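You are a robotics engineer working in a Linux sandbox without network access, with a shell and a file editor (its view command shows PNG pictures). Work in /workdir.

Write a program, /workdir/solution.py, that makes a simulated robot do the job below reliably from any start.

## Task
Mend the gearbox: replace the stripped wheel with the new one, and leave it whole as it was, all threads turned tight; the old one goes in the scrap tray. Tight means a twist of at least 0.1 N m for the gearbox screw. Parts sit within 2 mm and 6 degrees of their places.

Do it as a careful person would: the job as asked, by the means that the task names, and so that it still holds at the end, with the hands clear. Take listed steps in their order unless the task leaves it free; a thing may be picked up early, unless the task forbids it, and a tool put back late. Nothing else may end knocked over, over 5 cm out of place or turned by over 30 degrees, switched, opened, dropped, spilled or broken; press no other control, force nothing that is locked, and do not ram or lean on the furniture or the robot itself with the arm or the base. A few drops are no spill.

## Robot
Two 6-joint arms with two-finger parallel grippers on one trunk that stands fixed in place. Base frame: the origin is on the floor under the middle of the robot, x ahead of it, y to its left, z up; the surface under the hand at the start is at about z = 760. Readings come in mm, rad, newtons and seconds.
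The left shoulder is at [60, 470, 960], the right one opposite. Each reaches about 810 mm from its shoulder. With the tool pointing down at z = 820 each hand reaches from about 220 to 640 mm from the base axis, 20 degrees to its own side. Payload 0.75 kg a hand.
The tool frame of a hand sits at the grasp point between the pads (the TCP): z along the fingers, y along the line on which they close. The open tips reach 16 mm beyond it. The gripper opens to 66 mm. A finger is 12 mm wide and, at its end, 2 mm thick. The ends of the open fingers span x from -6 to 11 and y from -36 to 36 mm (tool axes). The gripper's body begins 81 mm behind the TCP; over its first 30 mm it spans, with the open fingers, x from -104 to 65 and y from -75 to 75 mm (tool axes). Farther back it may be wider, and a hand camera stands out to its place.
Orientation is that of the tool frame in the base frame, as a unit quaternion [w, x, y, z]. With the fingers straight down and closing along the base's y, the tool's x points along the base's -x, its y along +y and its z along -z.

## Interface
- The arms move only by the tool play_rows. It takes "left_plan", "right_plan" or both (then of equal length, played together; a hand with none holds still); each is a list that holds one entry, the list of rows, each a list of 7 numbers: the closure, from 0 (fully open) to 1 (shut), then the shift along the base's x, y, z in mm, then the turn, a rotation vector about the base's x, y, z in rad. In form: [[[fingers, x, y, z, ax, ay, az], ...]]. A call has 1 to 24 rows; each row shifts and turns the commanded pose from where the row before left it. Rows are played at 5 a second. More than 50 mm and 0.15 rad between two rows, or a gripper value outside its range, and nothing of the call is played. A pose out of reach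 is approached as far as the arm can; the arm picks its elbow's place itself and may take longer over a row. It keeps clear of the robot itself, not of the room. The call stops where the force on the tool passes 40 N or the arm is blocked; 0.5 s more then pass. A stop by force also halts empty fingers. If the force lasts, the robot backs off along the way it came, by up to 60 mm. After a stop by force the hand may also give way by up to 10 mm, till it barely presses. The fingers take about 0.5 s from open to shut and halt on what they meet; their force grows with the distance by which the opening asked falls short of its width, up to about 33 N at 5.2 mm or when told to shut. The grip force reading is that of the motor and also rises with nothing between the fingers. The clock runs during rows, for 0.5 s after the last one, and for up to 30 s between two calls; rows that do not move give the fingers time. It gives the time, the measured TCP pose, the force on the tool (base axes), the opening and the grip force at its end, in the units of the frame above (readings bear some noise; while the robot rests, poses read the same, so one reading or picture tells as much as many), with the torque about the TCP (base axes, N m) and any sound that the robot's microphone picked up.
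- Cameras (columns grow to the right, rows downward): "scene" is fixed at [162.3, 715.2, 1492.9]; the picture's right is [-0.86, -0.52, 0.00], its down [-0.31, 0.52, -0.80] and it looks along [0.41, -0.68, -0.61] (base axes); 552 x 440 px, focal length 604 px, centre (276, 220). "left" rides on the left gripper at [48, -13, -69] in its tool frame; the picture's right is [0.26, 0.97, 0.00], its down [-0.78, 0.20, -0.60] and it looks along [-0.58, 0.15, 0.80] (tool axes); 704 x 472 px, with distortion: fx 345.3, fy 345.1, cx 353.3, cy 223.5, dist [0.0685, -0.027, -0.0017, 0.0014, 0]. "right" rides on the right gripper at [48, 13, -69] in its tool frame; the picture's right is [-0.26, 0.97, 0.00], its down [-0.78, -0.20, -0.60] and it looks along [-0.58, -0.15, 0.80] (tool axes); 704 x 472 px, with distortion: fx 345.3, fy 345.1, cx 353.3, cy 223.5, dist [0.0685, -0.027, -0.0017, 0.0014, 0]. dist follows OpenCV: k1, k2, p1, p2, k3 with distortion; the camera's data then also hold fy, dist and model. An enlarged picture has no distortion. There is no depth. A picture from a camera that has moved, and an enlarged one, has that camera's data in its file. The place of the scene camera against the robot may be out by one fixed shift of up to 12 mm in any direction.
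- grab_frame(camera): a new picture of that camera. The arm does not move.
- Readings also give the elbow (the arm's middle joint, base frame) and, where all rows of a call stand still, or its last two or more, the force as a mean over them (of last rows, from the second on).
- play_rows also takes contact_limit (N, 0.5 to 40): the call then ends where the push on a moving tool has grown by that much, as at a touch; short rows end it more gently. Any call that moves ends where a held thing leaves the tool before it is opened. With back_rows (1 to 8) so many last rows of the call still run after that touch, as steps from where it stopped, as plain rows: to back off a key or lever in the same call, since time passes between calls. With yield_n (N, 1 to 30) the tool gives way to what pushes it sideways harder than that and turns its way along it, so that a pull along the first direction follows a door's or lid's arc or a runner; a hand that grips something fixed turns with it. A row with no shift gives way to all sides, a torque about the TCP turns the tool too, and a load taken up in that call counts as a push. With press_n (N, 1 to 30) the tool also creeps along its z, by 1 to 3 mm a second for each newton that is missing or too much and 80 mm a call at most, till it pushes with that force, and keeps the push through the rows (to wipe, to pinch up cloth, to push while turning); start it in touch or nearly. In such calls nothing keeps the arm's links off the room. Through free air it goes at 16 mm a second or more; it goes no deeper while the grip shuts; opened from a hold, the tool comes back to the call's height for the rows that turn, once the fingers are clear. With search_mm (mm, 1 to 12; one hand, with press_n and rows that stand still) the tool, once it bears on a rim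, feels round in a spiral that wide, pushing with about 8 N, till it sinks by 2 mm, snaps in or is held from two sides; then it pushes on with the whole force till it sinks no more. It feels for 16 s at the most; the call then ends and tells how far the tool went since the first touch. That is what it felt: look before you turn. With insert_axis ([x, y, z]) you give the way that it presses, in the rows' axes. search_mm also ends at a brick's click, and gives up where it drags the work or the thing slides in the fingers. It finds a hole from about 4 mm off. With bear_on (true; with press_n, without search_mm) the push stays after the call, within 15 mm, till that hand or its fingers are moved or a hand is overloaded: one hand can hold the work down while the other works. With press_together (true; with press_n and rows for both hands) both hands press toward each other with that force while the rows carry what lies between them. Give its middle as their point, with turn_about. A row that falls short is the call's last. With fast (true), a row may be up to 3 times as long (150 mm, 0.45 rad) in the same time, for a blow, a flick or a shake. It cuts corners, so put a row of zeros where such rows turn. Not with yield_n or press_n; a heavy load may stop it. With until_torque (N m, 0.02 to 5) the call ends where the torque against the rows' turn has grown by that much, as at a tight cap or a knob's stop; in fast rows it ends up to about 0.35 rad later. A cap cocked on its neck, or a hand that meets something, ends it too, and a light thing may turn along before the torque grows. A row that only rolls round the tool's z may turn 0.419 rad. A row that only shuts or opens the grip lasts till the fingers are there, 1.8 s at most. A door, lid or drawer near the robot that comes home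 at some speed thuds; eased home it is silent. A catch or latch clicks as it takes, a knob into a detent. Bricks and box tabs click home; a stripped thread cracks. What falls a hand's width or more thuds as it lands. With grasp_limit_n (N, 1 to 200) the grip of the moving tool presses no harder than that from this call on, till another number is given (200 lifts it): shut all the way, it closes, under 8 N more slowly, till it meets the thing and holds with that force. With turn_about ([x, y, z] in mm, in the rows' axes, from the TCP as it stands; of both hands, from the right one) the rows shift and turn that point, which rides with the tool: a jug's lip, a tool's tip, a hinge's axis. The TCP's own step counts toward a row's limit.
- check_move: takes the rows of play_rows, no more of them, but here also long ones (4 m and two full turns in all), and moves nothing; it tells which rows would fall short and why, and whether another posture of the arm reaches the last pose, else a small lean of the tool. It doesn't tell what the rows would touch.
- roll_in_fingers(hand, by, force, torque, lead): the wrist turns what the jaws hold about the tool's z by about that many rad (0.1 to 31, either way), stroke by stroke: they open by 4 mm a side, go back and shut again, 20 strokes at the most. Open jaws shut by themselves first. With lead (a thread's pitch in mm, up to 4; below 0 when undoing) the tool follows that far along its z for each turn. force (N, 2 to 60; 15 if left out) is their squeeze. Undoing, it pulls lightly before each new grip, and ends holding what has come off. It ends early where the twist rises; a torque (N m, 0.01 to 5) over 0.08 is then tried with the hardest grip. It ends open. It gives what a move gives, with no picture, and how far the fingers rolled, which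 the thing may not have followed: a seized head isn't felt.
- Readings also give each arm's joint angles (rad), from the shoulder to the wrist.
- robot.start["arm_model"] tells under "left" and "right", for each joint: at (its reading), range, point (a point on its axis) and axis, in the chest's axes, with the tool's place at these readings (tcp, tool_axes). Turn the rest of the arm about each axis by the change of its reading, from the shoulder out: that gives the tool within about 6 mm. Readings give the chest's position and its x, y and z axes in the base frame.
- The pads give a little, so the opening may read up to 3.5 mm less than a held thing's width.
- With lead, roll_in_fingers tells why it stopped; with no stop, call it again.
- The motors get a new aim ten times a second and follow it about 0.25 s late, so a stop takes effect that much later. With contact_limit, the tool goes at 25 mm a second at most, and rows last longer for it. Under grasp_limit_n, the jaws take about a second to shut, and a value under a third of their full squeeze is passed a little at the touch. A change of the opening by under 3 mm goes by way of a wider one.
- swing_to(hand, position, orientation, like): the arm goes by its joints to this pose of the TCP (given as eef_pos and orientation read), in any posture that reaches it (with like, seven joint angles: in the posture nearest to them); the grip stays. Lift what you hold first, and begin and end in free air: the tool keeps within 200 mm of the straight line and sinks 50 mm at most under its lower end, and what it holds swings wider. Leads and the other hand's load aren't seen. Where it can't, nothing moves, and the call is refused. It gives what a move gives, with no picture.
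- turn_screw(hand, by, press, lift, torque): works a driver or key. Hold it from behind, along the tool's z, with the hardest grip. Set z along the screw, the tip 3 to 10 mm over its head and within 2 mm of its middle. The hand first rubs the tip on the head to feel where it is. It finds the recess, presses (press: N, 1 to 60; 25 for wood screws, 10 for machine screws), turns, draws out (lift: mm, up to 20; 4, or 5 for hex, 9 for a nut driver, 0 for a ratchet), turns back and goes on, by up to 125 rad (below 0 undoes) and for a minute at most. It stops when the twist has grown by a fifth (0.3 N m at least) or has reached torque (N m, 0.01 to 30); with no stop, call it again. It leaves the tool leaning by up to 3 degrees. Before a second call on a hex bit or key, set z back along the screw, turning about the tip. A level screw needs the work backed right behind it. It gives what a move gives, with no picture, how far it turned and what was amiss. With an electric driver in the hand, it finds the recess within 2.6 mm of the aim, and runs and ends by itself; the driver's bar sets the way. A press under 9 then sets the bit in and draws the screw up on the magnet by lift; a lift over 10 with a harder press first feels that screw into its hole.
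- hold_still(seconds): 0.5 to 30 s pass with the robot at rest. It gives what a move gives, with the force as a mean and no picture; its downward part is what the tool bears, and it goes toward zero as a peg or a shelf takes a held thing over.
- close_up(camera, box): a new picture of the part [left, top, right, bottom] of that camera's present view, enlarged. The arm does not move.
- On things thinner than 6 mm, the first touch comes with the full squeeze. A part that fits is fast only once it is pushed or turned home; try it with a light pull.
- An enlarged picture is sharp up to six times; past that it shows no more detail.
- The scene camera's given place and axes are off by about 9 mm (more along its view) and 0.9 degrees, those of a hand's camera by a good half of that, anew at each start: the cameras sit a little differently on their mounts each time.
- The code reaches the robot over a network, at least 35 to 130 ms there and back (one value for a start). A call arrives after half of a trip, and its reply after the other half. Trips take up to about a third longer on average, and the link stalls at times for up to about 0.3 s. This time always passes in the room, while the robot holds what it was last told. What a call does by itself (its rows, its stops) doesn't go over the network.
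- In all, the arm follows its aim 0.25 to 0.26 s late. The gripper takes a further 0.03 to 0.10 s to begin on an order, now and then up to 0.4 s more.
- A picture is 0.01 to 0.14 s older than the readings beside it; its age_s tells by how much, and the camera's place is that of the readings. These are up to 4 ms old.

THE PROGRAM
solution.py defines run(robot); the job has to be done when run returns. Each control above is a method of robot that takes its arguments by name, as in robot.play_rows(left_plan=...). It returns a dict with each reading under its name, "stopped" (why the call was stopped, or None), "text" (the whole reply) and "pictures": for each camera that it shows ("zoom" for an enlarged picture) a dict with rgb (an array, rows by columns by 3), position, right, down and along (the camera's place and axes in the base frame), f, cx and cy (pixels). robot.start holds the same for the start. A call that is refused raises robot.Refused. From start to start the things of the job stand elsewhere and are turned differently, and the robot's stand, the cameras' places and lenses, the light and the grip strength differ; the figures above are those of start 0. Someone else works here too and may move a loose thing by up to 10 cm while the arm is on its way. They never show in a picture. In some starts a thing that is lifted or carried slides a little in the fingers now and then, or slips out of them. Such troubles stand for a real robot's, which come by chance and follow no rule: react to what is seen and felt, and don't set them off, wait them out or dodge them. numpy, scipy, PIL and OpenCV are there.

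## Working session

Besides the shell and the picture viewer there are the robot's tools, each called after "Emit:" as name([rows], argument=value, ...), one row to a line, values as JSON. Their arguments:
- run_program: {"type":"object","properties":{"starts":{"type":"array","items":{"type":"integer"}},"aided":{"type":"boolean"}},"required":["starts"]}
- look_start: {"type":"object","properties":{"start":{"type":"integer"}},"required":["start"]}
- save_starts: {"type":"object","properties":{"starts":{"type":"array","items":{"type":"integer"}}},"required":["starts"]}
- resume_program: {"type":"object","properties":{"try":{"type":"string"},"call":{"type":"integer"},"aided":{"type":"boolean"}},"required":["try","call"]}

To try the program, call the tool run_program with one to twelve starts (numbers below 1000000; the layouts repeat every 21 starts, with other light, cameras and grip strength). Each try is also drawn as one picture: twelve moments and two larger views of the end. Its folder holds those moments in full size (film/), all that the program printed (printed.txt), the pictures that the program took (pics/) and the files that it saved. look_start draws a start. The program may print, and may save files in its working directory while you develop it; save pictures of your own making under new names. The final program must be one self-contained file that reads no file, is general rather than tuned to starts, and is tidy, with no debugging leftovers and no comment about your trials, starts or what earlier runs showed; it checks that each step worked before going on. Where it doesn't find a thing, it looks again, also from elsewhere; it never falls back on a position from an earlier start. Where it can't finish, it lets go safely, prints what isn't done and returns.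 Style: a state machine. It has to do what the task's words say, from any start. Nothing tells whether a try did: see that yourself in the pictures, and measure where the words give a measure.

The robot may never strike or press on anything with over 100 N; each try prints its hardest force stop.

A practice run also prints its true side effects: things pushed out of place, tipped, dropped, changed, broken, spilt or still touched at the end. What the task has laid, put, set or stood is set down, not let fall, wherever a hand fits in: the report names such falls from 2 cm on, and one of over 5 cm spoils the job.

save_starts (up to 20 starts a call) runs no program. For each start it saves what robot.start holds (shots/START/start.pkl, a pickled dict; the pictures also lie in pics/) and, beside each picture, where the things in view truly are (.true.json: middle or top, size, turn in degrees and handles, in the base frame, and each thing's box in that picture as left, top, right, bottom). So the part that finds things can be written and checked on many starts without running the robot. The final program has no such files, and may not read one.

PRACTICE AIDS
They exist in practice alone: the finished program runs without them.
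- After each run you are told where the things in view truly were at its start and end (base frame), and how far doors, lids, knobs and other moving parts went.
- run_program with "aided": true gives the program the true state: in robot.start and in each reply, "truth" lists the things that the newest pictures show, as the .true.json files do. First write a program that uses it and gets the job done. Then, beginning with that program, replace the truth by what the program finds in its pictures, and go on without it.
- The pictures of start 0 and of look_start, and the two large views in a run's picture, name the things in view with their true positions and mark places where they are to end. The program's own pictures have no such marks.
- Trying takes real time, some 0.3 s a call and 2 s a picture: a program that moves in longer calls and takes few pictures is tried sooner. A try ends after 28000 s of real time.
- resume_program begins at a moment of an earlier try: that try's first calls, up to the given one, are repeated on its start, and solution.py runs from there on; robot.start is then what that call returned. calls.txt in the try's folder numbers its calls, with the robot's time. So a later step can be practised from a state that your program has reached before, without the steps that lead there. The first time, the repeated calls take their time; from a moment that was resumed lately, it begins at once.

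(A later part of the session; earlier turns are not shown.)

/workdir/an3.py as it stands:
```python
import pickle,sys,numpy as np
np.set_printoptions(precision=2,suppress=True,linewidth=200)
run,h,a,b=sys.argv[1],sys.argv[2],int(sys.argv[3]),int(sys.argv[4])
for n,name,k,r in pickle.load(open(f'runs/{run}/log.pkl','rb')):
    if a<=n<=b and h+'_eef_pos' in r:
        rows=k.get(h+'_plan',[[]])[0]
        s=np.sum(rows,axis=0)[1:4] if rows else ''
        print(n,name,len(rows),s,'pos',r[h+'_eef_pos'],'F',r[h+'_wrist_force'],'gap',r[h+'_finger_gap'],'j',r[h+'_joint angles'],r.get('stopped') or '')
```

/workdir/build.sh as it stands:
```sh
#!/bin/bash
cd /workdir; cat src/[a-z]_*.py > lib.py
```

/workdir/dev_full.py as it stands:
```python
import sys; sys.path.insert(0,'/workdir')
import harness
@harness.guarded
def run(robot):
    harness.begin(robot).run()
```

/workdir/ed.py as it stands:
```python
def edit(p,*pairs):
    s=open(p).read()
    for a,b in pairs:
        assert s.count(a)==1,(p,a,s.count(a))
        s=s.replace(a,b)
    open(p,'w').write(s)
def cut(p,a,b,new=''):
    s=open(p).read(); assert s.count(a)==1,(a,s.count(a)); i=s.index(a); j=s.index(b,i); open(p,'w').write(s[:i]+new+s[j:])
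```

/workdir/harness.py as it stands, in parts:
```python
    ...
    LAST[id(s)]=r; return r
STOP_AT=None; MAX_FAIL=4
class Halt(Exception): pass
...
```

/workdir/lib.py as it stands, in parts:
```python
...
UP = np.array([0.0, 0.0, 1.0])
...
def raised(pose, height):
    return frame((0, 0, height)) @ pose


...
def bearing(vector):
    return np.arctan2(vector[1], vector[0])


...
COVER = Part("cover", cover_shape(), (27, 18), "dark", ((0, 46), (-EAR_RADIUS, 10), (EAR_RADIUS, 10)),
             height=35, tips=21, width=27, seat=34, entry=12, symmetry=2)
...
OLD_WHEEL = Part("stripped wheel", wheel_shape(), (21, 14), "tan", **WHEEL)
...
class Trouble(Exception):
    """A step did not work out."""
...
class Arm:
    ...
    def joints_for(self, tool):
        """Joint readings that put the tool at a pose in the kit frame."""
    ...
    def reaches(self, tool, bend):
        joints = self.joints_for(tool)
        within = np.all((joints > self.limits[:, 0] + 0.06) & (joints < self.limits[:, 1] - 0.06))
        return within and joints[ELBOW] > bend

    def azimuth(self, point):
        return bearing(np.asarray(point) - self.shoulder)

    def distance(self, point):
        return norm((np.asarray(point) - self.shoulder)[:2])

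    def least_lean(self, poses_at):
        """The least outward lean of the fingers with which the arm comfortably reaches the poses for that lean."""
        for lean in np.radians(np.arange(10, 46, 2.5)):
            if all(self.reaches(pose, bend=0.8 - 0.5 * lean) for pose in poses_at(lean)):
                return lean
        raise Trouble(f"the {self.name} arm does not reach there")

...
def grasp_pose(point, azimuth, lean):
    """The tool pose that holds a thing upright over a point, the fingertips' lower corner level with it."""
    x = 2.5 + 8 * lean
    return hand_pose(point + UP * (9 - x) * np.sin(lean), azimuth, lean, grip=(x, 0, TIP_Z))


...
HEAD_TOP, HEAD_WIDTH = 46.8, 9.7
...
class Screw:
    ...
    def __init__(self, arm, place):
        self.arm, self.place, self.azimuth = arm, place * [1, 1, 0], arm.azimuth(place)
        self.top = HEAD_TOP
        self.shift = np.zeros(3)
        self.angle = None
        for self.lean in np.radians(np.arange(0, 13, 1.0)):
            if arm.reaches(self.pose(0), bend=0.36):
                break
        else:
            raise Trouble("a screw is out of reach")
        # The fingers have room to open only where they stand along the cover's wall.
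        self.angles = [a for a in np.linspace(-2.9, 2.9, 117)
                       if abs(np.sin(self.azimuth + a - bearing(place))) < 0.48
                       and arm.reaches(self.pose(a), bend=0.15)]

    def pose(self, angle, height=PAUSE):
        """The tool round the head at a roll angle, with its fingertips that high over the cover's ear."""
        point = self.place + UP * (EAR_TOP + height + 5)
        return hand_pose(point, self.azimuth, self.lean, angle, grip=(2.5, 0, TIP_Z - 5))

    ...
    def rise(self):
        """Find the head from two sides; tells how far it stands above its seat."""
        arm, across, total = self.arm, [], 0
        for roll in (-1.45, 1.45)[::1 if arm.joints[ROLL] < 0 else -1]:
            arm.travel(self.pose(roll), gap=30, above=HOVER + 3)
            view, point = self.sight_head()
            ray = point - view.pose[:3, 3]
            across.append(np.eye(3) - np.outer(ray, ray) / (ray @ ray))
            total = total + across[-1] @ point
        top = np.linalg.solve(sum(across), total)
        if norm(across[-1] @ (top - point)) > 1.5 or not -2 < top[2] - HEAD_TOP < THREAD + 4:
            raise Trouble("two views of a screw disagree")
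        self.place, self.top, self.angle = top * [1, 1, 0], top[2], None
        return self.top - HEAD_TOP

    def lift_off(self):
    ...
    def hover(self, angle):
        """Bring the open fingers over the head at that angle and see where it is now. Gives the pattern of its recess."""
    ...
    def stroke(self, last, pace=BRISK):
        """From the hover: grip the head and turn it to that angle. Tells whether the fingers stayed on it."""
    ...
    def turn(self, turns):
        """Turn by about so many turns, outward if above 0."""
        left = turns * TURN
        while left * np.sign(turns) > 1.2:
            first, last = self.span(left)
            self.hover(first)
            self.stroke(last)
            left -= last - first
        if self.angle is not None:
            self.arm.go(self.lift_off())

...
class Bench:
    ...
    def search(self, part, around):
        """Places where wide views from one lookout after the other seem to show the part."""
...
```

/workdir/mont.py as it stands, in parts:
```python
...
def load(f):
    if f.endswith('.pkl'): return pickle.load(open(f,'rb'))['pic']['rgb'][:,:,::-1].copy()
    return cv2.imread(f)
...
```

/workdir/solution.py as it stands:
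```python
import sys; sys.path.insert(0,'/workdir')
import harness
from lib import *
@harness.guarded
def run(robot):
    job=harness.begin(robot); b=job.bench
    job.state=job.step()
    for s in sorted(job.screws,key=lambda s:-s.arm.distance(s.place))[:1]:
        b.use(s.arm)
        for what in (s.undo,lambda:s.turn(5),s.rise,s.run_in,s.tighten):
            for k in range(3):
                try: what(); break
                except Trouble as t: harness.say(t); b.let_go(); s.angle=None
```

Emit:
run_program(starts=[27,23,28,35,26], aided=true)

```text
start 27: the program ran to its end; ended at 612 s after 355 calls; force stops 1, the hardest at 41 N; side effects: none; picture: runs/041_start27/film.png
truly, at the start (base frame, mm): wheel middle [448.0, 145.0, 786.0], turned -11.0 degrees; gearbox cover middle [455.0, -60.0, 824.0], turned -125.0 degrees; gearbox screw middle [487.0, -15.0, 812.0], turned -90.0 degrees; gearbox screw middle [424.0, -105.0, 812.0], turned -90.0 degrees; scrap top [550.0, -330.0, 776.0], turned -90.0 degrees; yellow stubby screwdriver middle [425.0, -311.0, 820.0], turned 96.0 degrees; spare wiper motor middle [473.0, -119.0, 802.0], turned -90.0 degrees; gearbox kit board middle [495.0, -80.0, 784.0], turned -90.0 degrees; scrap tray middle [550.0, -330.0, 785.0], turned -90.0 degrees
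truly, at the end (base frame, mm): wheel middle [448.0, 145.0, 786.0], turned -11.0 degrees; gearbox cover middle [453.0, -58.0, 824.0], turned -124.0 degrees; gearbox screw middle [484.0, -12.0, 812.0], turned -87.0 degrees; gearbox screw middle [422.0, -103.0, 812.0], turned -89.0 degrees; scrap top [550.0, -330.0, 776.0], turned -90.0 degrees; gearbox kit board middle [495.0, -80.0, 784.0], turned -90.0 degrees; spare wiper motor middle [472.0, -117.0, 802.0], turned -89.0 degrees; yellow stubby screwdriver middle [425.0, -311.0, 820.0], turned 96.0 degrees; red battery lead middle [743.0, -150.0, 880.0]; scrap tray middle [550.0, -330.0, 785.0], turned -90.0 degrees; black switch box middle [688.0, -310.0, 865.0], turned -90.0 degrees; red motor switch middle [688.0, -311.0, 878.0], turned to 12.0 degrees (shut -12.0, open 12.0); gearbox leaflet middle [751.0, 216.0, 893.0], turned -87.0 degrees; red crocodile clip middle [808.0, -178.0, 963.0], turned -85.0 degrees; lead battery middle [843.0, -181.0, 908.0], turned -85.0 degrees; grey usb cable middle [890.0, -112.0, 801.0]
truly, parts that move: red motor switch turns from -12 (shut) to 12 (open) degrees: 12 at the start, 12 to 12 on the way, 12 at the end
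0@0 [258] the fingers get no hold of a screw's head
[272] the fingers get no hold of a screw's head
[354] the right arm was stopped: stopped in row 10 (right hand): the force on the tool passed its limit at 41 N (the readings are from after the stop); the commanded pose is now the measured one
[355] END t 612 cpu 38

start 23: the program ran to its end; ended at 582 s after 323 calls; force stops 4, the hardest at 40 N; side effects: none; picture: runs/041_start23/film.png
truly, at the start (base frame, mm): wheel middle [447.0, 164.0, 786.0], turned 82.0 degrees; gearbox cover middle [455.0, -60.0, 824.0], turned -125.0 degrees; gearbox screw middle [487.0, -15.0, 812.0], turned -90.0 degrees; gearbox screw middle [424.0, -105.0, 812.0], turned -90.0 degrees; scrap top [550.0, -330.0, 776.0], turned -90.0 degrees; yellow stubby screwdriver middle [425.0, -311.0, 820.0], turned 96.0 degrees; spare wiper motor middle [473.0, -119.0, 802.0], turned -90.0 degrees; gearbox kit board middle [495.0, -80.0, 784.0], turned -90.0 degrees; scrap tray middle [550.0, -330.0, 785.0], turned -90.0 degrees; red motor switch middle [688.0, -310.0, 878.0], turned to 12.0 degrees (shut -12.0, open 12.0); black switch box middle [688.0, -310.0, 865.0], turned -90.0 degrees; red battery lead middle [743.0, -150.0, 880.0]; red supply lead middle [700.0, -450.0, 861.0]
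truly, at the end (base frame, mm): wheel middle [447.0, 164.0, 786.0], turned 82.0 degrees; gearbox cover middle [453.0, -58.0, 824.0], turned -124.0 degrees; gearbox screw middle [483.0, -12.0, 812.0], turned 54.0 degrees; gearbox screw middle [422.0, -103.0, 812.0], turned -89.0 degrees; scrap top [550.0, -330.0, 776.0], turned -90.0 degrees; gearbox kit board middle [495.0, -80.0, 784.0], turned -90.0 degrees; spare wiper motor middle [472.0, -117.0, 802.0], turned -89.0 degrees; red battery lead middle [743.0, -150.0, 880.0]; yellow stubby screwdriver middle [425.0, -311.0, 820.0], turned 96.0 degrees; gearbox leaflet middle [766.0, 210.0, 893.0], turned -98.0 degrees; scrap tray middle [550.0, -330.0, 785.0], turned -90.0 degrees; red motor switch middle [688.0, -310.0, 878.0], turned to 12.0 degrees (shut -12.0, open 12.0); red crocodile clip middle [809.0, -178.0, 963.0], turned -85.0 degrees; black switch box middle [688.0, -310.0, 865.0], turned -90.0 degrees; lead battery middle [843.0, -181.0, 908.0], turned -85.0 degrees; grey usb cable middle [890.0, -111.0, 801.0]
truly, parts that move: red motor switch turns from -12 (shut) to 12 (open) degrees: 12 at the start, 12 to 12 on the way, 12 at the end
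0@0 [68] the fingers get no hold of a screw's head
[252] a screw is not where it was
[297] the right hand does not get down to its place
[304] two views of a screw disagree
[310] the right arm was stopped: stopped in row 6 (right hand): the force on the tool passed its limit at 40 N (the readings are from after the stop); the commanded pose is now the measured one
[316] the right hand does not get down to its place
[322] the right hand does not get down to its place
[323] END t 582 cpu 38

start 28: the program ran to its end; ended at 561 s after 321 calls; force stops 0; side effects: none; picture: runs/041_start28/film.png
truly, at the start (base frame, mm): wheel middle [456.0, 226.0, 786.0], turned -26.0 degrees; gearbox cover middle [405.0, 40.0, 824.0], turned -125.0 degrees; gearbox screw middle [437.0, 85.0, 812.0], turned -90.0 degrees; gearbox screw middle [374.0, -5.0, 812.0], turned -90.0 degrees; scrap top [500.0, -230.0, 776.0], turned -90.0 degrees; yellow stubby screwdriver middle [375.0, -211.0, 820.0], turned 96.0 degrees; spare wiper motor middle [423.0, -19.0, 802.0], turned -90.0 degrees; gearbox kit board middle [445.0, 20.0, 784.0], turned -90.0 degrees; scrap tray middle [500.0, -230.0, 785.0], turned -90.0 degrees; red motor switch middle [638.0, -210.0, 878.0], turned to 12.0 degrees (shut -12.0, open 12.0); black switch box middle [638.0, -210.0, 865.0], turned -90.0 degrees; red battery lead middle [693.0, -50.0, 880.0]; red supply lead middle [650.0, -350.0, 861.0]; red crocodile clip middle [759.0, -78.0, 963.0], turned -85.0 degrees
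truly, at the end (base frame, mm): wheel middle [456.0, 226.0, 786.0], turned -26.0 degrees; gearbox cover middle [406.0, 41.0, 824.0], turned -126.0 degrees; gearbox screw middle [438.0, 86.0, 812.0], turned -90.0 degrees; gearbox screw middle [374.0, -3.0, 812.0], turned -132.0 degrees; scrap top [500.0, -230.0, 776.0], turned -90.0 degrees; spare wiper motor middle [423.0, -18.0, 802.0], turned -91.0 degrees; gearbox kit board middle [445.0, 20.0, 784.0], turned -90.0 degrees; yellow stubby screwdriver middle [375.0, -211.0, 820.0], turned 96.0 degrees; scrap tray middle [500.0, -230.0, 785.0], turned -90.0 degrees; red battery lead middle [693.0, -50.0, 880.0]; black switch box middle [638.0, -210.0, 865.0], turned -90.0 degrees; red motor switch middle [638.0, -210.0, 878.0], turned to 12.0 degrees (shut -12.0, open 12.0); red crocodile clip middle [759.0, -78.0, 963.0], turned -85.0 degrees; lead battery middle [793.0, -81.0, 908.0], turned -85.0 degrees; black battery lead middle [751.0, -227.0, 895.0]; red supply lead middle [650.0, -350.0, 861.0]
truly, parts that move: red motor switch turns from -12 (shut) to 12 (open) degrees: 12 at the start, 12 to 12 on the way, 12 at the end; yellow pointer turns from 0 (shut) to 140 (open) degrees: 97 at the start, 97 to 97 on the way, 97 at the end
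0@0 [321] END t 561 cpu 36

start 35: the program ran to its end; ended at 679 s after 393 calls; force stops 0; side effects: none; picture: runs/041_start35/film.png
truly, at the start (base frame, mm): wheel middle [599.0, 168.0, 786.0], turned 65.0 degrees; gearbox cover middle [455.0, 90.0, 824.0], turned -125.0 degrees; gearbox screw middle [487.0, 135.0, 812.0], turned -90.0 degrees; gearbox screw middle [424.0, 45.0, 812.0], turned -90.0 degrees; scrap top [550.0, -180.0, 776.0], turned -90.0 degrees; yellow stubby screwdriver middle [425.0, -161.0, 820.0], turned 96.0 degrees; spare wiper motor middle [473.0, 31.0, 802.0], turned -90.0 degrees; scrap tray middle [550.0, -180.0, 785.0], turned -90.0 degrees; gearbox kit board middle [495.0, 70.0, 784.0], turned -90.0 degrees; red motor switch middle [688.0, -161.0, 878.0], turned to 12.0 degrees (shut -12.0, open 12.0); black switch box middle [688.0, -160.0, 865.0], turned -90.0 degrees; red supply lead middle [700.0, -300.0, 861.0]
truly, at the end (base frame, mm): wheel middle [599.0, 168.0, 786.0], turned 65.0 degrees; gearbox cover middle [456.0, 89.0, 824.0], turned -125.0 degrees; gearbox screw middle [488.0, 134.0, 812.0], turned -90.0 degrees; gearbox screw middle [424.0, 44.0, 812.0], turned 4.0 degrees; scrap top [550.0, -180.0, 776.0], turned -90.0 degrees; spare wiper motor middle [474.0, 29.0, 802.0], turned -90.0 degrees; gearbox kit board middle [495.0, 70.0, 784.0], turned -90.0 degrees; yellow stubby screwdriver middle [425.0, -162.0, 820.0], turned 96.0 degrees; scrap tray middle [550.0, -180.0, 785.0], turned -90.0 degrees; red battery lead middle [743.0, 0.0, 880.0]; black switch box middle [688.0, -160.0, 865.0], turned -90.0 degrees; red motor switch middle [688.0, -161.0, 878.0], turned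 to 12.0 degrees (shut -12.0, open 12.0); driver kit board middle [605.0, 70.0, 544.0], turned -90.0 degrees; lead battery middle [843.0, -31.0, 908.0], turned -85.0 degrees; red supply lead middle [700.0, -300.0, 861.0]; black battery lead middle [801.0, -177.0, 895.0]
truly, parts that move: red motor switch turns from -12 (shut) to 12 (open) degrees: 12 at the start, 12 to 12 on the way, 12 at the end
0@0 [393] END t 679 cpu 39

start 26: the program ran to its end; ended at 698 s after 393 calls; force stops 0; side effects: none; picture: runs/041_start26/film.png
truly, at the start (base frame, mm): wheel middle [568.0, 354.0, 783.0], turned -16.0 degrees; gearbox cover middle [455.0, 40.0, 824.0], turned -125.0 degrees; gearbox screw middle [487.0, 85.0, 812.0], turned -90.0 degrees; gearbox screw middle [424.0, -5.0, 812.0], turned -90.0 degrees; scrap top [550.0, -230.0, 776.0], turned -90.0 degrees; yellow stubby screwdriver middle [425.0, -211.0, 820.0], turned 96.0 degrees; spare wiper motor middle [473.0, -19.0, 802.0], turned -90.0 degrees; gearbox kit board middle [495.0, 20.0, 784.0], turned -90.0 degrees; scrap tray middle [550.0, -230.0, 785.0], turned -90.0 degrees; red motor switch middle [688.0, -211.0, 878.0], turned to 12.0 degrees (shut -12.0, open 12.0); black switch box middle [688.0, -210.0, 865.0], turned -90.0 degrees
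truly, at the end (base frame, mm): wheel middle [568.0, 355.0, 783.0], turned -16.0 degrees; gearbox cover middle [455.0, 42.0, 824.0], turned -125.0 degrees; gearbox screw middle [487.0, 86.0, 812.0], turned -90.0 degrees; gearbox screw middle [424.0, -3.0, 812.0], turned -123.0 degrees; scrap top [550.0, -230.0, 776.0], turned -90.0 degrees; spare wiper motor middle [473.0, -18.0, 802.0], turned -90.0 degrees; gearbox kit board middle [495.0, 20.0, 784.0], turned -90.0 degrees; yellow stubby screwdriver middle [425.0, -211.0, 820.0], turned 96.0 degrees; scrap tray middle [550.0, -230.0, 785.0], turned -90.0 degrees; red battery lead middle [743.0, -50.0, 880.0]; black switch box middle [688.0, -210.0, 865.0], turned -90.0 degrees; red motor switch middle [688.0, -211.0, 878.0], turned to 12.0 degrees (shut -12.0, open 12.0); red crocodile clip middle [809.0, -78.0, 963.0], turned -85.0 degrees; lead battery middle [843.0, -81.0, 908.0], turned -85.0 degrees; black battery lead middle [801.0, -227.0, 895.0]; red supply lead middle [700.0, -350.0, 861.0]
truly, parts that move: red motor switch turns from -12 (shut) to 12 (open) degrees: 12 at the start, 12 to 12 on the way, 12 at the end
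0@0 [393] END t 697 cpu 39
```

```bash
cd /workdir; cat > st.py <<'E'
import sys,re
# compact screw log: one line a stroke
for run in sys.argv[1:]:
    print('--',run); cur=''
    for l in open(f'runs/{run}/dev.txt'):
        n=l.split()[0][1:]
        if ' land ' in l:
            m=re.search(r'land (x\S+) miss (\S+) shift (\S+) F (\[.*?\]) gap (\S+) bend (\S+)',l); cur=f'{m[1]} {m[2]} s{m[3]} F{m[4].replace(" ","")} b{m[6]}'
        elif ' stroke ' in l:
            m=re.search(r'stroke (\S+) (?:0.05 )?(\w).* gap (\S+) (\S+) grip \S+ end (\S+) F (\[.*?\])',l); print(n,cur,'|',m[1],m[2],m[3],m[4],m[5],m[6].replace(' ',''),end=' ')
        elif ' ncc ' in l: print('ncc',l.split()[3],*[f'{z}y{y}' for z,y in re.findall(r'T\(\S+?,\S+?,(\d+) y(\S+)',l)])
        elif any(k in l for k in (' rise ',' screw ','STOP',' the ',' a screw','two views')): print('\n'+l.strip()[:130])
E
python3 st.py 041_start27 | grep -v '^$' | cut -c1-165 | head -48
```

```text
-- 041_start27
[33 67]   screw (31.5,45.2,0.0) right dist 624 lean 8 span (-2.9,2.9) (0.6,-0.4)
[33 67]   screw (-31.6,-44.9,0.0) right dist 515 lean 0 span (-2.9,2.9) (0.6,-0.3)
[41 85]   rise 0.30 top 47.10 (32.0,45.7,0.0) T(32,45,47 y-90 t0) T(-31,-45,47 y-90 t0)
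50 x2 (-0.6,-1.2,-1.6) s(1.3,1.1,2.1) F[-1.3,-2.3,4.7] b0.50 | -2.90..2.90 T 9.2 9.1 (-1.7,-0.8,-2.7) [8.2,9.9,9.9] ncc 0.16 48y-122 47y-90
57 x1 (-0.4,-1.0,-1.8) s(1.4,1.4,2.9) F[-12.9,-14.5,-0.3] b0.46 | -2.90..2.90 T 10.0 9.7 (-0.9,-0.2,-1.3) [5.7,5.1,9.1] ncc -0.04 49y-165 47y-90
64 x1 (-1.0,-1.5,-1.7) s(1.2,1.5,3.4) F[4.7,4.8,2.0] b0.44 | -2.90..2.90 T 9.7 9.7 (-1.8,-1.0,-2.0) [-6.5,-8.6,4.5] ncc 0.30 50y166 47y-90
71 x1 (-0.2,-1.1,-1.8) s(0.9,1.1,3.2) F[-2.8,-2.8,3.0] b0.48 | -2.90..2.90 T 9.7 9.7 (-1.2,-0.6,-1.8) [-11.4,-12.8,4.5] ncc 0.18 51y140 47y-90
78 x1 (-0.3,-1.9,-1.6) s(0.5,0.8,2.5) F[-0.4,-0.5,5.2] b0.48 | -2.90..2.90 T 9.8 9.7 (-1.2,-1.0,-2.0) [-12.6,-14.5,3.6] ncc 0.03 52y103 47y-90
86 x2 (-0.5,-1.5,-1.5) s(2.1,0.5,4.0) F[2.2,2.2,5.3] b0.47 | -2.90..2.90 T 9.8 9.8 (-1.3,-0.8,-1.7) [1.5,2.5,8.6] ncc -0.01 53y71 47y-90
94 x2 (-0.2,-1.5,-2.1) s(-0.1,0.0,2.2) F[-12.8,-13.1,3.3] b0.43 | -2.55..-0.30 T 9.3 9.4 (1.3,1.1,-1.6) [-0.6,-0.5,8.0] 
[101 197]   rise 5.54 top 52.34 (32.3,46.6,0.0) T(32,46,53 y-164 t0) T(-32,-43,47 y-90 t0)
ncc 0.03 53y-164 47y-90
112 x4 (-0.8,-1.8,-1.6) s(0.7,0.8,3.5) F[5.9,5.9,6.4] b0.45 | -2.90..2.90 T 10.0 10.0 (-1.8,-1.5,-2.0) [-10.6,-12.5,5.2] ncc 0.01 53y166 47y-90
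119 x1 (0.7,-2.0,-1.8) s(1.1,0.8,4.0) F[11.8,13.2,3.1] b0.48 | -2.55..-0.35 T 9.8 9.8 (2.3,0.2,-1.8) [-12.4,-14.1,5.3] ncc -0.11 53y-58 47y-90
130 x4 (-0.9,-2.0,-1.7) s(1.2,0.6,3.9) F[-11.8,-13.3,2.0] b0.43 | -2.90..2.90 T 9.6 9.5 (-1.9,-1.4,-1.4) [-3.1,-4.3,7.4] ncc 0.38 53y-82 47y-90
137 x1 (0.2,-1.7,-2.5) s(1.4,0.8,4.1) F[-12.3,-14.9,-0.2] b0.47 | -2.90..2.90 T 9.8 9.8 (-0.9,-1.6,-2.0) [2.2,1.8,5.6] ncc 0.62 53y-99 47y-90
144 x1 (0.2,-1.5,-1.9) s(1.3,0.9,3.9) F[-2.1,-2.5,3.1] b0.51 | -2.90..2.90 T 9.6 9.5 (-0.4,-0.9,-1.9) [-12.5,-14.3,3.9] ncc 0.10 53y-129 47y-90
151 x1 (-0.7,-0.7,-1.3) s(1.6,1.1,4.6) F[6.3,6.8,0.3] b0.50 | -2.90..2.90 T 9.5 9.5 (-0.8,-0.6,-1.6) [-12.5,-14.5,5.3] ncc -0.02 53y-164 47y-90
161 x4 (-0.7,-0.9,-2.3) s(1.4,1.0,5.0) F[-11.6,-12.5,0.5] b0.37 | -2.90..2.90 T 9.5 9.5 (-1.0,-0.8,-1.4) [3.2,3.1,7.3] ncc 0.01 53y166 47y-90
170 x3 (-0.4,-1.3,-1.5) s(0.1,-0.1,1.9) F[-11.5,-13.5,2.5] b0.47 | -2.55..-0.15 T 9.8 9.8 (1.0,0.2,-1.7) [-13.1,-14.9,5.3] 
[177 335]   rise 5.58 top 52.38 (30.2,48.9,0.0) T(30,48,53 y-55 t0) T(-33,-43,47 y-89 t0)
[183 343]   rise 5.72 top 52.52 (30.3,48.4,0.0) T(30,48,53 y-55 t0) T(-33,-43,47 y-89 t0)
ncc 0.03 53y-55 47y-89
191 x1 (-0.9,-0.7,-1.5) s(0.4,0.2,1.6) F[7.5,9.0,6.3] b0.56 | 2.90..-2.90 T 9.8 9.4 (-0.6,-0.4,-1.7) [-13.6,-15.1,5.2] ncc 0.12 52y-9 47y-89
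201 x4 (-0.7,-0.5,-1.4) s(1.1,0.9,3.0) F[1.8,0.8,5.8] b0.48 | 2.90..-2.90 T 9.9 9.9 (-0.8,-0.7,-1.7) [-6.0,-7.4,6.2] ncc 0.27 51y22 47y-89
209 x2 (-0.5,0.1,-1.4) s(0.9,0.7,1.3) F[6.2,6.6,6.5] b0.52 | 2.90..-2.90 T 9.7 9.7 (-0.6,0.4,-1.5) [6.0,5.5,8.8] ncc 0.23 51y46 47y-89
216 x1 (-1.1,-0.5,-1.5) s(1.1,0.8,1.9) F[-5.4,-6.7,3.1] b0.50 | 2.90..-2.90 T 9.4 9.3 (-0.8,-1.0,-1.6) [9.3,10.5,7.7] ncc 0.17 50y81 47y-89
223 x1 (-1.3,-1.1,-1.9) s(0.9,0.6,1.8) F[-11.4,-14.4,2.1] b0.46 | 2.90..-2.90 T 9.7 9.7 (-0.8,-1.4,-1.4) [-0.4,-0.4,6.2] ncc 0.14 49y116 47y-89
230 x1 (-1.4,-1.5,-1.8) s(0.7,1.0,2.5) F[3.6,4.3,2.6] b0.32 | 0.00..-2.55 T 9.4 9.5 (0.5,3.1,-0.9) [6.0,5.4,8.2] 
[237 443]   rise 1.01 top 47.81 (29.9,48.9,0.0) T(29,48,48 y-27 t0) T(-32,-43,47 y-89 t0)
ncc 0.10 48y-27 47y-89
245 x1 (1.1,-0.9,-2.3) s(0.4,0.9,3.0) F[-9.7,-10.5,0.5] b0.37 | 0.60..-0.35 T 9.3 9.4 (-0.3,-0.2,-1.5) [7.0,8.0,8.3] ncc 0.03 48y-79 47y-89
[258 474] the fingers get no hold of a screw's head
ncc 0.91 48y-79 47y-89
[272 493] the fingers get no hold of a screw's head
ncc 0.99 48y-79 47y-88
286 x6 (1.0,-0.9,-2.3) s(0.6,3.2,4.5) F[-5.7,-5.2,3.0] b0.27 | 0.60..-0.35 T 9.5 9.3 (-0.8,0.2,-2.5) [-1.9,-2.6,7.0] ncc -0.14 48y-132 47y-89
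293 x1 (0.5,-0.8,-2.1) s(0.7,2.9,4.7) F[5.9,7.3,3.0] b0.30 | 0.60..-0.35 T 9.5 9.4 (-0.9,0.2,-2.3) [0.4,0.8,7.1] ncc 0.09 48y176 47y-89
303 x4 (0.8,-0.1,-1.9) s(1.2,3.5,5.6) F[2.3,2.6,4.0] b0.27 | 0.60..-0.35 T 9.5 9.2 (-0.0,0.7,-2.3) [-1.4,-2.4,5.6] ncc -0.14 48y123 47y-89
310 x1 (0.7,0.3,-1.8) s(1.2,3.7,6.1) F[6.2,6.4,1.0] b0.28 | 0.60..-0.35 T 9.7 9.8 (0.0,0.5,-1.6) [3.1,4.7,7.9] ncc -0.11 48y68 47y-88
317 x1 (1.4,0.7,-3.8) s(1.2,4.0,6.6) F[-7.1,-9.2,-0.3] b0.32 | 0.60..-0.35 T 8.9 8.9 (0.6,0.5,-2.0) [-3.5,-2.6,3.7] ncc 0.23 47y12 47y-89
324 x1 (0.7,-1.1,-2.2) s(1.1,3.9,7.1) F[7.2,9.1,0.2] b0.28 | 0.60..-0.35 T 9.0 9.0 (-0.7,-0.2,-1.9) [-6.0,-5.8,6.5] ncc -0.11 47y-41 47y-89
332 x2 (0.4,0.3,-2.2) s(3.0,4.5,6.4) F[4.0,2.9,0.2] b0.32 | 0.60..-0.35 T 9.0 9.0 (0.3,0.6,-1.8) [-5.4,-7.4,6.0] ncc -0.17 47y-81 47y-89
339 x1 (0.5,-0.0,-2.2) s(2.8,4.7,5.7) F[-3.0,-3.5,3.5] b0.36 | 0.60..-0.35 T 8.8 9.4 (0.1,0.5,-1.9) [-8.2,-10.3,5.0] ncc 0.93 47y-86 47y-89
347 x2 (0.0,-0.0,-2.3) s(3.0,6.1,4.1) F[-0.6,-1.7,2.7] b0.33 | 0.60..-0.35 T 9.3 9.2 (0.6,0.4,-1.7) [-7.2,-8.2,4.9] ncc 0.98 47y-87 47y-89
[353 607] play_rows: right hand out of reach, approached as far as the arm can: row 10 (row 10: joint 2 at its end (1 is at the sh
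[354 610] STOP play_rows: stopped in row 10 (right hand): the force on the tool passed its limit at 41 N (the readings are from af
```

```bash
cd /workdir; python3 st.py 041_start23 | grep -v '^$' | cut -c1-150 | awk 'NR<12 || NR>26' | head -40; python3 - <<'E'
import pickle,numpy as np
s=pickle.load(open('shots/2/start.pkl','rb')) if __import__('os').path.exists('shots/2/start.pkl') else None
print(s['arm_model']['right']['range'] if s else '')
E
```

```text
-- 041_start23
[32 64]   screw (31.2,45.6,0.0) right dist 618 lean 6 span (-2.9,2.9) (0.6,-0.4)
[32 64]   screw (-31.6,-44.7,0.0) right dist 509 lean 0 span (-2.9,2.9) (0.6,-0.3)
[40 82]   rise 0.62 top 47.42 (32.8,46.3,0.0) T(32,45,47 y-90 t0) T(-31,-45,47 y-90 t0)
50 x3 (-0.4,-0.7,-1.5) s(0.6,1.5,3.6) F[-10.5,-10.0,6.6] b0.44 | -2.85..2.90 T 9.2 9.3 (-0.4,-0.9,-2.4) [-9.8,-10.8,10.2] ncc 0.31 48y-122 47y-90
[68 135] the fingers get no hold of a screw's head
[75 146]   rise 0.98 top 47.78 (33.3,46.9,0.0) T(32,45,48 y-122 t0) T(-32,-44,47 y-90 t0)
ncc 0.88 48y-122 47y-90
83 x1 (0.1,-0.1,-1.7) s(1.5,3.0,6.1) F[8.8,10.0,4.0] b0.42 | -2.85..2.90 T 9.9 9.8 (0.3,-1.1,-1.5) [5.1,4.1,7.0] ncc 0.01 49y-164 47y-90
[90 170] STOP play_rows: stopped in row 7 (right hand): the force on the tool passed its limit at 40 N (the readings are from afte
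90 x1 (-0.1,-0.0,-1.9) s(1.5,3.2,6.0) F[-1.0,-0.4,-0.8] b0.42 | -2.85..2.90 T 9.9 9.4 (1.5,-0.8,-3.0) [14.0,15.3,-2.5] ncc 0.50 49y-75 47y-89
[205 382]   rise 6.72 top 53.52 (30.7,50.8,0.0) T(29,48,53 y55 t0) T(-33,-43,47 y-89 t0)
[211 390]   rise 5.79 top 52.59 (31.5,50.8,0.0) T(29,48,53 y55 t0) T(-33,-43,47 y-89 t0)
ncc 0.23 53y55 47y-89
219 x1 (-1.2,-0.7,-1.5) s(1.2,2.0,3.6) F[9.8,11.6,5.0] b0.42 | 2.90..-2.85 T 9.6 9.5 (-1.4,-1.3,-1.9) [-11.4,-11.3,1.2] ncc 0.26 52y83 47y-90
226 x1 (-0.8,-0.4,-2.2) s(0.9,1.7,2.9) F[-11.7,-12.8,0.0] b0.42 | 2.90..-2.85 T 9.5 9.5 (-1.6,-1.6,-3.6) [-8.5,-10.6,-0.4] ncc 0.14 51y114 47y-90
233 x1 (-0.1,0.4,-2.3) s(1.1,2.0,3.5) F[-2.9,-2.7,0.2] b0.47 | 2.90..-2.85 T 9.3 9.4 (-0.3,0.3,-1.8) [-11.1,-12.5,0.4] ncc 0.13 50y139 47y-89
242 x3 (-0.4,-0.0,-1.5) s(-0.1,0.9,3.6) F[9.7,13.1,6.0] b0.48 | 2.90..-2.85 T 9.3 9.2 (-0.9,0.1,-1.5) [3.6,4.2,7.8] ncc 0.29 50y174 47y-90
249 x1 (-0.2,0.1,-1.4) s(0.2,1.2,3.3) F[10.1,12.4,7.0] b0.47 | 2.90..-2.85 T 9.9 9.9 (-0.3,0.5,-1.7) [-11.7,-13.7,2.8] 
[252 469] a screw is not where it was
[259 479]   rise 4.03 top 50.83 (30.5,49.6,0.0) T(29,48,49 y-153 t0) T(-33,-43,47 y-90 t0)
ncc 0.25 49y-153 47y-90
267 x1 (-0.8,-0.6,-1.6) s(0.3,1.1,3.1) F[10.2,11.6,5.5] b0.43 | 2.90..-2.85 T 9.4 9.2 (-0.6,-1.9,-4.0) [-10.5,-10.4,3.9] ncc 0.21 48y-131 47y-90
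283 x10 (-0.8,-0.8,-1.9) s(0.2,1.3,0.5) F[-11.6,-11.8,2.9] b0.42 | 2.90..-2.85 T 9.5 8.9 (1.9,2.2,-1.9) [-13.3,-16.5,5.2] ncc 0.13 47y22 47y-90
[293 544] STOP play_rows: stopped in row 10 (right hand): the held thing left the tool; the commanded pose is now the measured one
293 x4 (-0.1,-0.2,-1.5) s(1.2,1.8,2.3) F[3.0,4.5,5.0] b0.42 | 2.90..-2.85 F 9.3 0.0 (-4.7,8.6,-1.4) [11.6,12.7,2.4] ncc 0.10 47y54 47y-89
[297 549] the right hand does not get down to its place
[304 559] two views of a screw disagree
ncc 0.51 47y54 47y-89
[310 567] STOP play_rows: stopped in row 6 (right hand): the force on the tool passed its limit at 40 N (the readings are from aft
[310 567] the right arm was stopped: stopped in row 6 (right hand): the force on the tool passed its limit at 40 N (the readings a
ncc 0.44 47y54 47y-89
[316 574] the right hand does not get down to its place
[317 575] STOP play_rows: stopped in row 3 (right hand): the force on the tool passed its limit at 40 N (the readings are from aft
ncc 0.95 47y54 47y-89
[322 580] the right hand does not get down to its place
[[-3.05433, 3.05433], [-1.81514, 1.22173], [0.0, 0.0], [0.03491, 3.10669], [-3.05433, 3.05433], [-1.8326, 2.19911], [-3.05433, 3.05433]]
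```

```bash
cd /workdir; for s in 28 35 26; do python3 - <<E
import re,numpy as np
L=open('runs/041_start$s/dev.txt').read()
x=[int(a) for a in re.findall(r'land x(\d+)',L)]
e=np.array([eval(a) for a in re.findall(r' end (\S+)',L)]); m=np.array([eval(a) for a in re.findall(r'land x\d+ miss (\S+)',L)])
b=[float(a) for a in re.findall(r'land .* bend (\S+)',L)]
print($s,re.findall(r'dist \d+ lean \d+',L),'landings',np.bincount(x),'bend',min(b),max(b),'miss',m.mean(0).round(1),m.std(0).round(1),'end',e.mean(0).round(1),e.std(0).round(1),e.min(0),'lost',L.count('False gap'))
E
done; python3 st.py 041_start35 | grep -v '^$' | cut -c1-150 | tail -22
```

```text
28 ['dist 534 lean 0', 'dist 557 lean 0'] landings [ 0 28  2  1  1] bend 0.92 1.01 miss [-0.3 -1.1 -0.7] [0.4 0.9 0.1] end [-0.7 -0.7 -0.9] [0.8 0.7 0.3] [-2.5 -2.5 -1.7] lost 0
35 ['dist 541 lean 0', 'dist 558 lean 0'] landings [ 0 31  5  4  1  1] bend 0.88 0.94 miss [ 0.1  0.3 -0.8] [0.3 0.4 0.2] end [-0.3 -0.2 -0.9] [0.7 0.6 0.2] [-2.4 -1.3 -1.2] lost 0
26 ['dist 568 lean 0', 'dist 591 lean 0'] landings [ 0 28  5  5  2  1] bend 0.39 0.61 miss [-0.4 -1.  -0.2] [0.4 0.6 0.4] end [-0.8 -0.3 -0.3] [0.9 0.9 0.4] [-2.4 -1.4 -1.3] lost 0
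247 x1 (0.3,1.1,-1.5) s(1.2,-1.6,2.4) F[-5.5,6.4,3.5] b0.92 | 2.30..-1.80 T 9.6 9.6 (-1.0,-0.8,-0.9) [-6.8,6.9,4.0] ncc -0.10 47y-90 51y-140
254 x1 (0.1,-0.1,-0.8) s(1.3,-1.6,2.3) F[-10.1,12.7,2.5] b0.92 | 2.30..-1.80 T 10.0 9.9 (-0.0,-0.3,-0.8) [-7.9,10.1,5.1] ncc -0.08 47y-90 50y-13
261 x1 (0.1,0.5,-0.8) s(1.1,-1.5,2.0) F[-7.0,7.5,4.0] b0.93 | 2.30..-1.80 T 9.4 9.4 (-0.6,-0.3,-0.8) [-1.5,1.5,6.1] ncc 0.04 47y-90 49y115
268 x1 (0.1,0.4,-1.0) s(1.0,-1.1,1.6) F[-10.7,12.5,3.6] b0.92 | 2.30..-1.80 T 9.5 9.5 (-0.8,-0.4,-0.8) [-1.1,0.9,6.4] ncc 0.17 47y-90 49y-120
275 x1 (0.3,0.1,-0.8) s(0.8,-0.9,1.5) F[-11.3,13.3,4.7] b0.91 | 1.35..-0.85 T 9.6 9.6 (0.1,0.0,-0.9) [-8.4,10.7,4.6] 
[282 515]   rise 1.06 top 47.86 (-30.3,-46.4,0.0) T(33,44,47 y-90 t0) T(-31,-46,48 y114 t0)
ncc 0.01 47y-90 48y114
290 x1 (-0.1,0.2,-0.7) s(0.5,-0.9,1.1) F[-10.5,11.9,4.4] b0.91 | -0.85..-1.80 T 9.4 9.4 (-0.3,0.1,-0.6) [-9.4,10.3,3.7] ncc 0.22 47y-90 48y61
297 x1 (0.2,0.1,-0.6) s(0.5,-0.9,1.1) F[-10.7,12.4,4.7] b0.89 | -0.85..-1.80 T 9.4 9.4 (0.0,0.2,-0.8) [-2.5,1.3,7.1] ncc -0.23 47y-90 48y10
304 x1 (0.1,0.5,-0.5) s(0.3,-1.0,1.0) F[-11.1,13.0,4.6] b0.90 | -0.85..-1.80 T 9.5 9.4 (0.3,0.0,-0.7) [-9.4,10.4,3.8] ncc -0.25 47y-90 48y-43
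311 x1 (-0.1,0.2,-0.7) s(-0.0,-0.9,0.7) F[-10.6,12.2,3.8] b0.90 | -0.85..-1.80 T 9.8 9.8 (-0.2,0.1,-0.9) [-10.6,12.2,4.6] ncc -0.08 47y-90 48y-96
318 x1 (-0.2,0.2,-0.8) s(0.2,-1.2,1.3) F[1.2,-1.8,6.4] b0.90 | -0.85..-1.80 T 9.7 9.7 (0.1,-0.1,-0.8) [0.1,-0.2,7.5] ncc -0.15 47y-90 48y-148
325 x1 (0.1,0.6,-0.7) s(0.2,-1.3,1.6) F[1.3,-0.9,8.2] b0.88 | -0.85..-1.80 T 9.3 9.2 (0.3,0.0,-0.8) [-6.8,7.7,7.5] ncc 0.10 47y-90 47y160
334 x3 (0.2,1.6,-0.9) s(0.7,-1.8,1.2) F[6.5,-6.7,7.8] b0.90 | -0.85..-1.80 T 9.8 9.8 (1.4,0.6,-0.7) [-8.8,9.6,4.7] ncc -0.19 47y-90 47y106
341 x1 (-0.1,0.4,-0.6) s(0.4,-1.4,0.6) F[-10.4,12.2,5.3] b0.89 | -0.85..-1.80 T 9.5 9.4 (0.1,0.1,-0.8) [-3.8,2.4,7.1] ncc -0.16 47y-90 47y52
348 x1 (-0.0,0.3,-0.6) s(0.1,-0.9,0.4) F[-6.9,7.5,4.6] b0.89 | -0.85..-1.80 T 9.6 9.6 (-0.6,-0.1,-0.7) [-8.8,9.6,5.3] ncc 0.09 47y-90 47y19
355 x1 (-0.1,0.2,-0.6) s(-0.1,-0.9,0.5) F[-7.9,9.7,4.7] b0.91 | -0.85..-1.80 T 9.6 9.7 (-1.3,-0.7,-0.7) [4.0,-3.0,8.8] ncc 0.98 47y-90 47y16
362 x1 (-0.0,0.3,-0.9) s(-0.1,-0.8,0.1) F[-6.1,7.6,5.6] b0.91 | -0.85..-1.80 T 9.6 9.5 (-1.9,-1.2,-0.8) [-1.8,2.6,4.0] ncc 0.97 47y-90 47y15
369 x1 (-0.0,-0.3,-0.7) s(0.1,-1.3,0.6) F[-5.2,4.8,6.8] b0.91 | -0.85..-1.80 T 9.7 9.8 (-2.4,-1.3,-0.7) [5.0,-5.8,8.3] ncc 0.95 47y-90 47y11
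376 x1 (0.1,-0.0,-0.6) s(0.3,-1.4,0.6) F[1.5,-2.7,8.3] b0.90 | -0.85..-1.80 T 9.4 9.5 (-1.8,-1.2,-0.5) [3.0,-3.4,7.7] ncc 0.95 47y-90 47y8
384 x2 (-0.1,0.2,-0.9) s(-0.1,0.3,0.8) F[-10.4,12.8,3.4] b0.92 | -0.85..-1.80 T 9.5 9.4 (-2.4,-1.2,-0.9) [2.3,-1.8,6.8] ncc 0.96 47y-90 47y4
[393 679]   rise -0.29 top 46.51 (-30.0,-46.6,0.0) T(33,44,47 y-90 t0) T(-31,-46,47 y4 t0)
```

```bash
cd /workdir; python3 an3.py 041_start23 right 84 91 | cut -c1-170; python3 an3.py 041_start23 right 284 297| cut -c1-170; grep -c 'out of reach' runs/041_start23/dev.txt runs/041_start27/dev.txt runs/041_start26/dev.txt; grep -m2 'out of reach' runs/041_start23/dev.txt | cut -c1-330
```

```text
84 play_rows 21 [ 1.88 -0.47 33.74] pos [479.9, -9.7, 847.2] F [1.2, 2.7, -3.0] gap 21.6 j [0.836, 1.079, 0.0, 0.508, -0.014, 1.401, 2.941] 
85 swing_to 0  pos [479.9, -9.4, 844.9] F [10.3, 11.9, -0.3] gap 21.6 j [0.836, 1.082, 0.0, 0.51, -0.012, 1.396, 2.941] 
87 play_rows 6 [ -1.23   5.85 -14.25] pos [482.1, -7.9, 837.5] F [-12.7, -14.2, 0.9] gap 21.6 j [0.834, 1.155, 0.0, 0.387, -0.01, 1.461, 2.948] 
88 play_rows 2 [ 3.08 -3.25  1.43] pos [482.7, -7.3, 834.6] F [-2.2, -2.5, 1.8] gap 14.4 j [0.834, 1.145, 0.0, 0.419, -0.009, 1.433, 2.948] 
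89 play_rows 1 [0. 0. 0.] pos [482.4, -7.1, 834.9] F [-1.0, -0.4, -0.8] gap 9.9 j [0.834, 1.143, 0.0, 0.419, -0.007, 1.435, 2.948] 
90 play_rows 16 [ -1.52  -0.99 -10.72] pos [486.3, -5.3, 836.7] F [14.0, 15.3, -2.5] gap 9.4 j [0.833, 1.157, 0.0, 0.387, -0.012, 1.436, 1.396] stopped in row 7 (right ha
91 play_rows 10 [-5.06 -2.43 20.2 ] pos [480.6, -9.7, 855.5] F [15.7, 16.7, -1.4] gap 21.6 j [0.833, 1.07, 0.0, 0.497, -0.009, 1.414, 2.941] 
284 play_rows 21 [-1.29  0.55 32.03] pos [479.0, -4.5, 857.8] F [-10.1, -10.4, -1.4] gap 22.3 j [0.84, 1.084, 0.0, 0.466, -0.007, 1.426, -2.791] 
285 swing_to 0  pos [478.9, -4.4, 859.0] F [0.2, -0.2, 0.3] gap 22.3 j [0.84, 1.084, 0.0, 0.459, -0.007, 1.431, -2.796] 
287 play_rows 5 [ -3.73   3.18 -30.54] pos [478.0, -3.6, 834.3] F [11.7, 11.3, 5.5] gap 22.5 j [0.843, 1.119, 0.0, 0.473, -0.009, 1.398, -2.794] 
288 play_rows 8 [ 1.01 -0.04  2.07] pos [480.9, -3.4, 840.3] F [4.0, 2.3, 2.4] gap 22.6 j [0.84, 1.136, 0.0, 0.419, -0.007, 1.429, -2.798] 
289 play_rows 8 [-0.86 -0.2  -1.8 ] pos [478.5, -4.6, 834.3] F [12.2, 11.7, 4.3] gap 22.5 j [0.841, 1.117, 0.0, 0.473, -0.009, 1.398, -2.794] 
290 play_rows 8 [0.38 0.42 1.42] pos [478.3, -4.4, 836.6] F [-10.7, -13.9, 1.0] gap 22.6 j [0.841, 1.129, 0.0, 0.44, -0.007, 1.424, -2.796] 
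291 play_rows 3 [ 3.75 -2.66 -3.09] pos [479.2, -3.7, 834.8] F [-11.6, -14.2, 1.2] gap 14.1 j [0.841, 1.147, 0.0, 0.415, -0.009, 1.433, -2.796] 
292 play_rows 1 [0. 0. 0.] pos [479.5, -3.3, 834.8] F [3.0, 4.5, 5.0] gap 9.3 j [0.841, 1.145, 0.0, 0.419, -0.009, 1.428, -2.796] 
293 play_rows 16 [-0.19 -1.07 -2.14] pos [488.2, -6.0, 835.4] F [11.6, 12.7, 2.4] gap 0.0 j [0.829, 1.152, 0.0, 0.401, -0.01, 1.421, -0.286] stopped in row 10 (right hand
294 play_rows 7 [-9.43  7.56 13.29] pos [479.0, -3.0, 849.7] F [-10.8, -12.3, 1.0] gap 21.9 j [0.845, 1.147, 0.0, 0.365, -0.016, 1.48, -0.503] 
295 swing_to 0  pos [478.9, -1.3, 862.3] F [-13.1, -13.5, 1.9] gap 21.9 j [0.846, 1.14, 0.0, 0.337, -0.016, 1.503, -0.508] 
297 play_rows 6 [ -2.3    4.6  -20.54] pos [483.2, 1.0, 857.1] F [-8.7, -12.4, 8.4] gap 21.9 j [0.843, 1.15, 0.0, 0.337, -0.012, 1.473, -0.496] 
runs/041_start23/dev.txt:0
runs/041_start27/dev.txt:1
runs/041_start26/dev.txt:0
```

```bash
cd /workdir; python3 - <<'E'
from ed import *
cut('src/e_screws.py','''        self.top = HEAD_TOP
''','    def pose(','''        self.top, self.shift, self.angle = HEAD_TOP, np.zeros(3), None
        self.choose_stance()

    def choose_stance(self):
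        """The least lean that reaches the screw, and the roll angles at which the fingers have room to open."""
        for self.lean in np.radians(np.arange(0, 14, 0.5)):
            if self.arm.reaches(self.pose(0), bend=0.58):
                break
        else:
            raise Trouble("a screw is out of reach")
        self.angles = [angle for angle in np.linspace(-2.9, 2.9, 117)
                       if abs(np.sin(self.azimuth + angle - bearing(self.place))) < 0.48]

''')
edit('src/e_screws.py',('''top * [1, 1, 0], top[2], None
''','''top * [1, 1, 0], top[2], None
        self.choose_stance()
'''),
('''            self.hover(first)
            self.stroke(last)
            left -= last - first''','''            self.hover(first)
            self.stroke(last)
            left -= last - first'''))
edit('src/d_arm.py',('(joints > self.limits[:, 0] + 0.06) & (joints < self.limits[:, 1] - 0.06)','(joints > self.limits[:, 0] + 0.11) & (joints < self.limits[:, 1] - 0.11)'))
E
./build.sh; cat > r2.py <<'E'
import harness,pickle,numpy as np
from lib import *
import lib
for run in ('040_start37','040_start40','040_start23','040_start27','040_start26'):
    st=pickle.load(open(f'runs/{run}/states.pkl','rb')); job=pickle.loads(st[max(k for k in st if k<=34)]); b=job.bench
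    for arm in b.arms.values():
        az=arm.azimuth(np.zeros(3)); out=[]
        for part in (OLD_WHEEL,COVER):
            try:
                lean=arm.least_lean(lambda l:[raised(grasp_pose(UP*(part.seat+part.tips),az,l),h) for h in (0,76-part.seat)])
                out+=[part.name,round(np.degrees(lean),1),arm.joints_for(grasp_pose(UP*(part.seat+part.tips),az,lean))[[1,2,4]].round(2)]
            except Trouble as t: out.append(t)
        print(run,arm.name,round(arm.distance(np.zeros(3))),*out)
    for s in job.screws:
        s.choose_stance(); print('   screw',round(s.arm.distance(s.place)),np.degrees(s.lean).round(1),s.arm.joints_for(s.pose(0))[[1,2]].round(2),s.arm.joints_for(s.pose(2.9))[[1,2]].round(2))
E
python3 r2.py
```

```text
Traceback (most recent call last):
  File "/workdir/r2.py", line 13, in <module>
    print(run,arm.name,round(arm.distance(np.zeros(3))),*out)
    ~~~~~^^^^^^^^^^^^^^^^^^^^^^^^^^^^^^^^^^^^^^^^^^^^^^^^^^^^
  File "/workdir/harness.py", line 9, in say
    def say(*a): log(*a); print(f'[{SPY.n}]',*a,flush=True)
                 ~~~^^^^
  File "/workdir/harness.py", line 8, in log
    def log(*a): print(f'[{SPY.n} {SPY.t:.0f}]',*a,file=LOG)
                           ^^^
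NameError: name 'SPY' is not defined. Did you mean: 'Spy'?
```

```bash
cd /workdir; sed -i 's/^import lib$/from builtins import print/' r2.py; python3 r2.py
```

```text
040_start37 right 701 stripped wheel 35.0 [1.07 0.74 0.73] cover 35.0 [1.04 0.72 0.79]
040_start37 left 475 stripped wheel 10.0 [0.51 1.69 0.77] cover 10.0 [0.47 1.67 0.83]
   screw 471 0.0 [0.57 1.51] [0.55 1.54]
   screw 486 0.0 [0.61 1.43] [0.6  1.46]
040_start40 right 699 stripped wheel 32.5 [1.1  0.65 0.82] cover 32.5 [1.08 0.62 0.87]
040_start40 left 473 stripped wheel 10.0 [0.51 1.69 0.75] cover 10.0 [0.46 1.68 0.82]
   screw 468 0.0 [0.56 1.52] [0.55 1.55]
   screw 484 0.0 [0.61 1.44] [0.59 1.47]
040_start23 right 563 stripped wheel 10.0 [0.77 1.19 0.95] cover 10.0 [0.74 1.17 1.01]
040_start23 left 658 stripped wheel 22.5 [1.03 0.74 0.97] cover 22.5 [1.   0.71 1.03]
   screw 618 8.5 [1.05 0.6 ] [1.01 0.68]
   screw 509 0.0 [0.68 1.3 ] [0.67 1.33]
040_start27 right 570 stripped wheel 10.0 [0.8  1.15 1.  ] cover 10.0 [0.77 1.13 1.06]
040_start27 left 662 stripped wheel 25.0 [1.   0.8  0.92] cover 25.0 [0.97 0.77 0.98]
   screw 624 10.0 [1.06 0.59] [1.02 0.67]
   screw 515 0.0 [0.71 1.26] [0.69 1.29]
040_start26 right 646 stripped wheel 20.0 [1.  0.8 1. ] cover 20.0 [0.97 0.77 1.06]
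040_start26 left 578 stripped wheel 10.0 [0.84 1.08 1.02] cover 10.0 [0.8  1.05 1.08]
   screw 568 0.0 [0.93 0.83] [0.91 0.88]
   screw 591 1.5 [1.05 0.61] [1.01 0.68]
```

```bash
cd /workdir; cp dev_full.py solution.py; sed -i 's/^MAX_FAIL.*//; s/STOP_AT=None; MAX_FAIL=4/STOP_AT=None; MAX_FAIL=7/' harness.py; grep -n MAX_FAIL harness.py
```

```text
115:STOP_AT=None; MAX_FAIL=7
120:    if s.state is STOP_AT or sum(s.failures.values())>=MAX_FAIL: raise Halt
```

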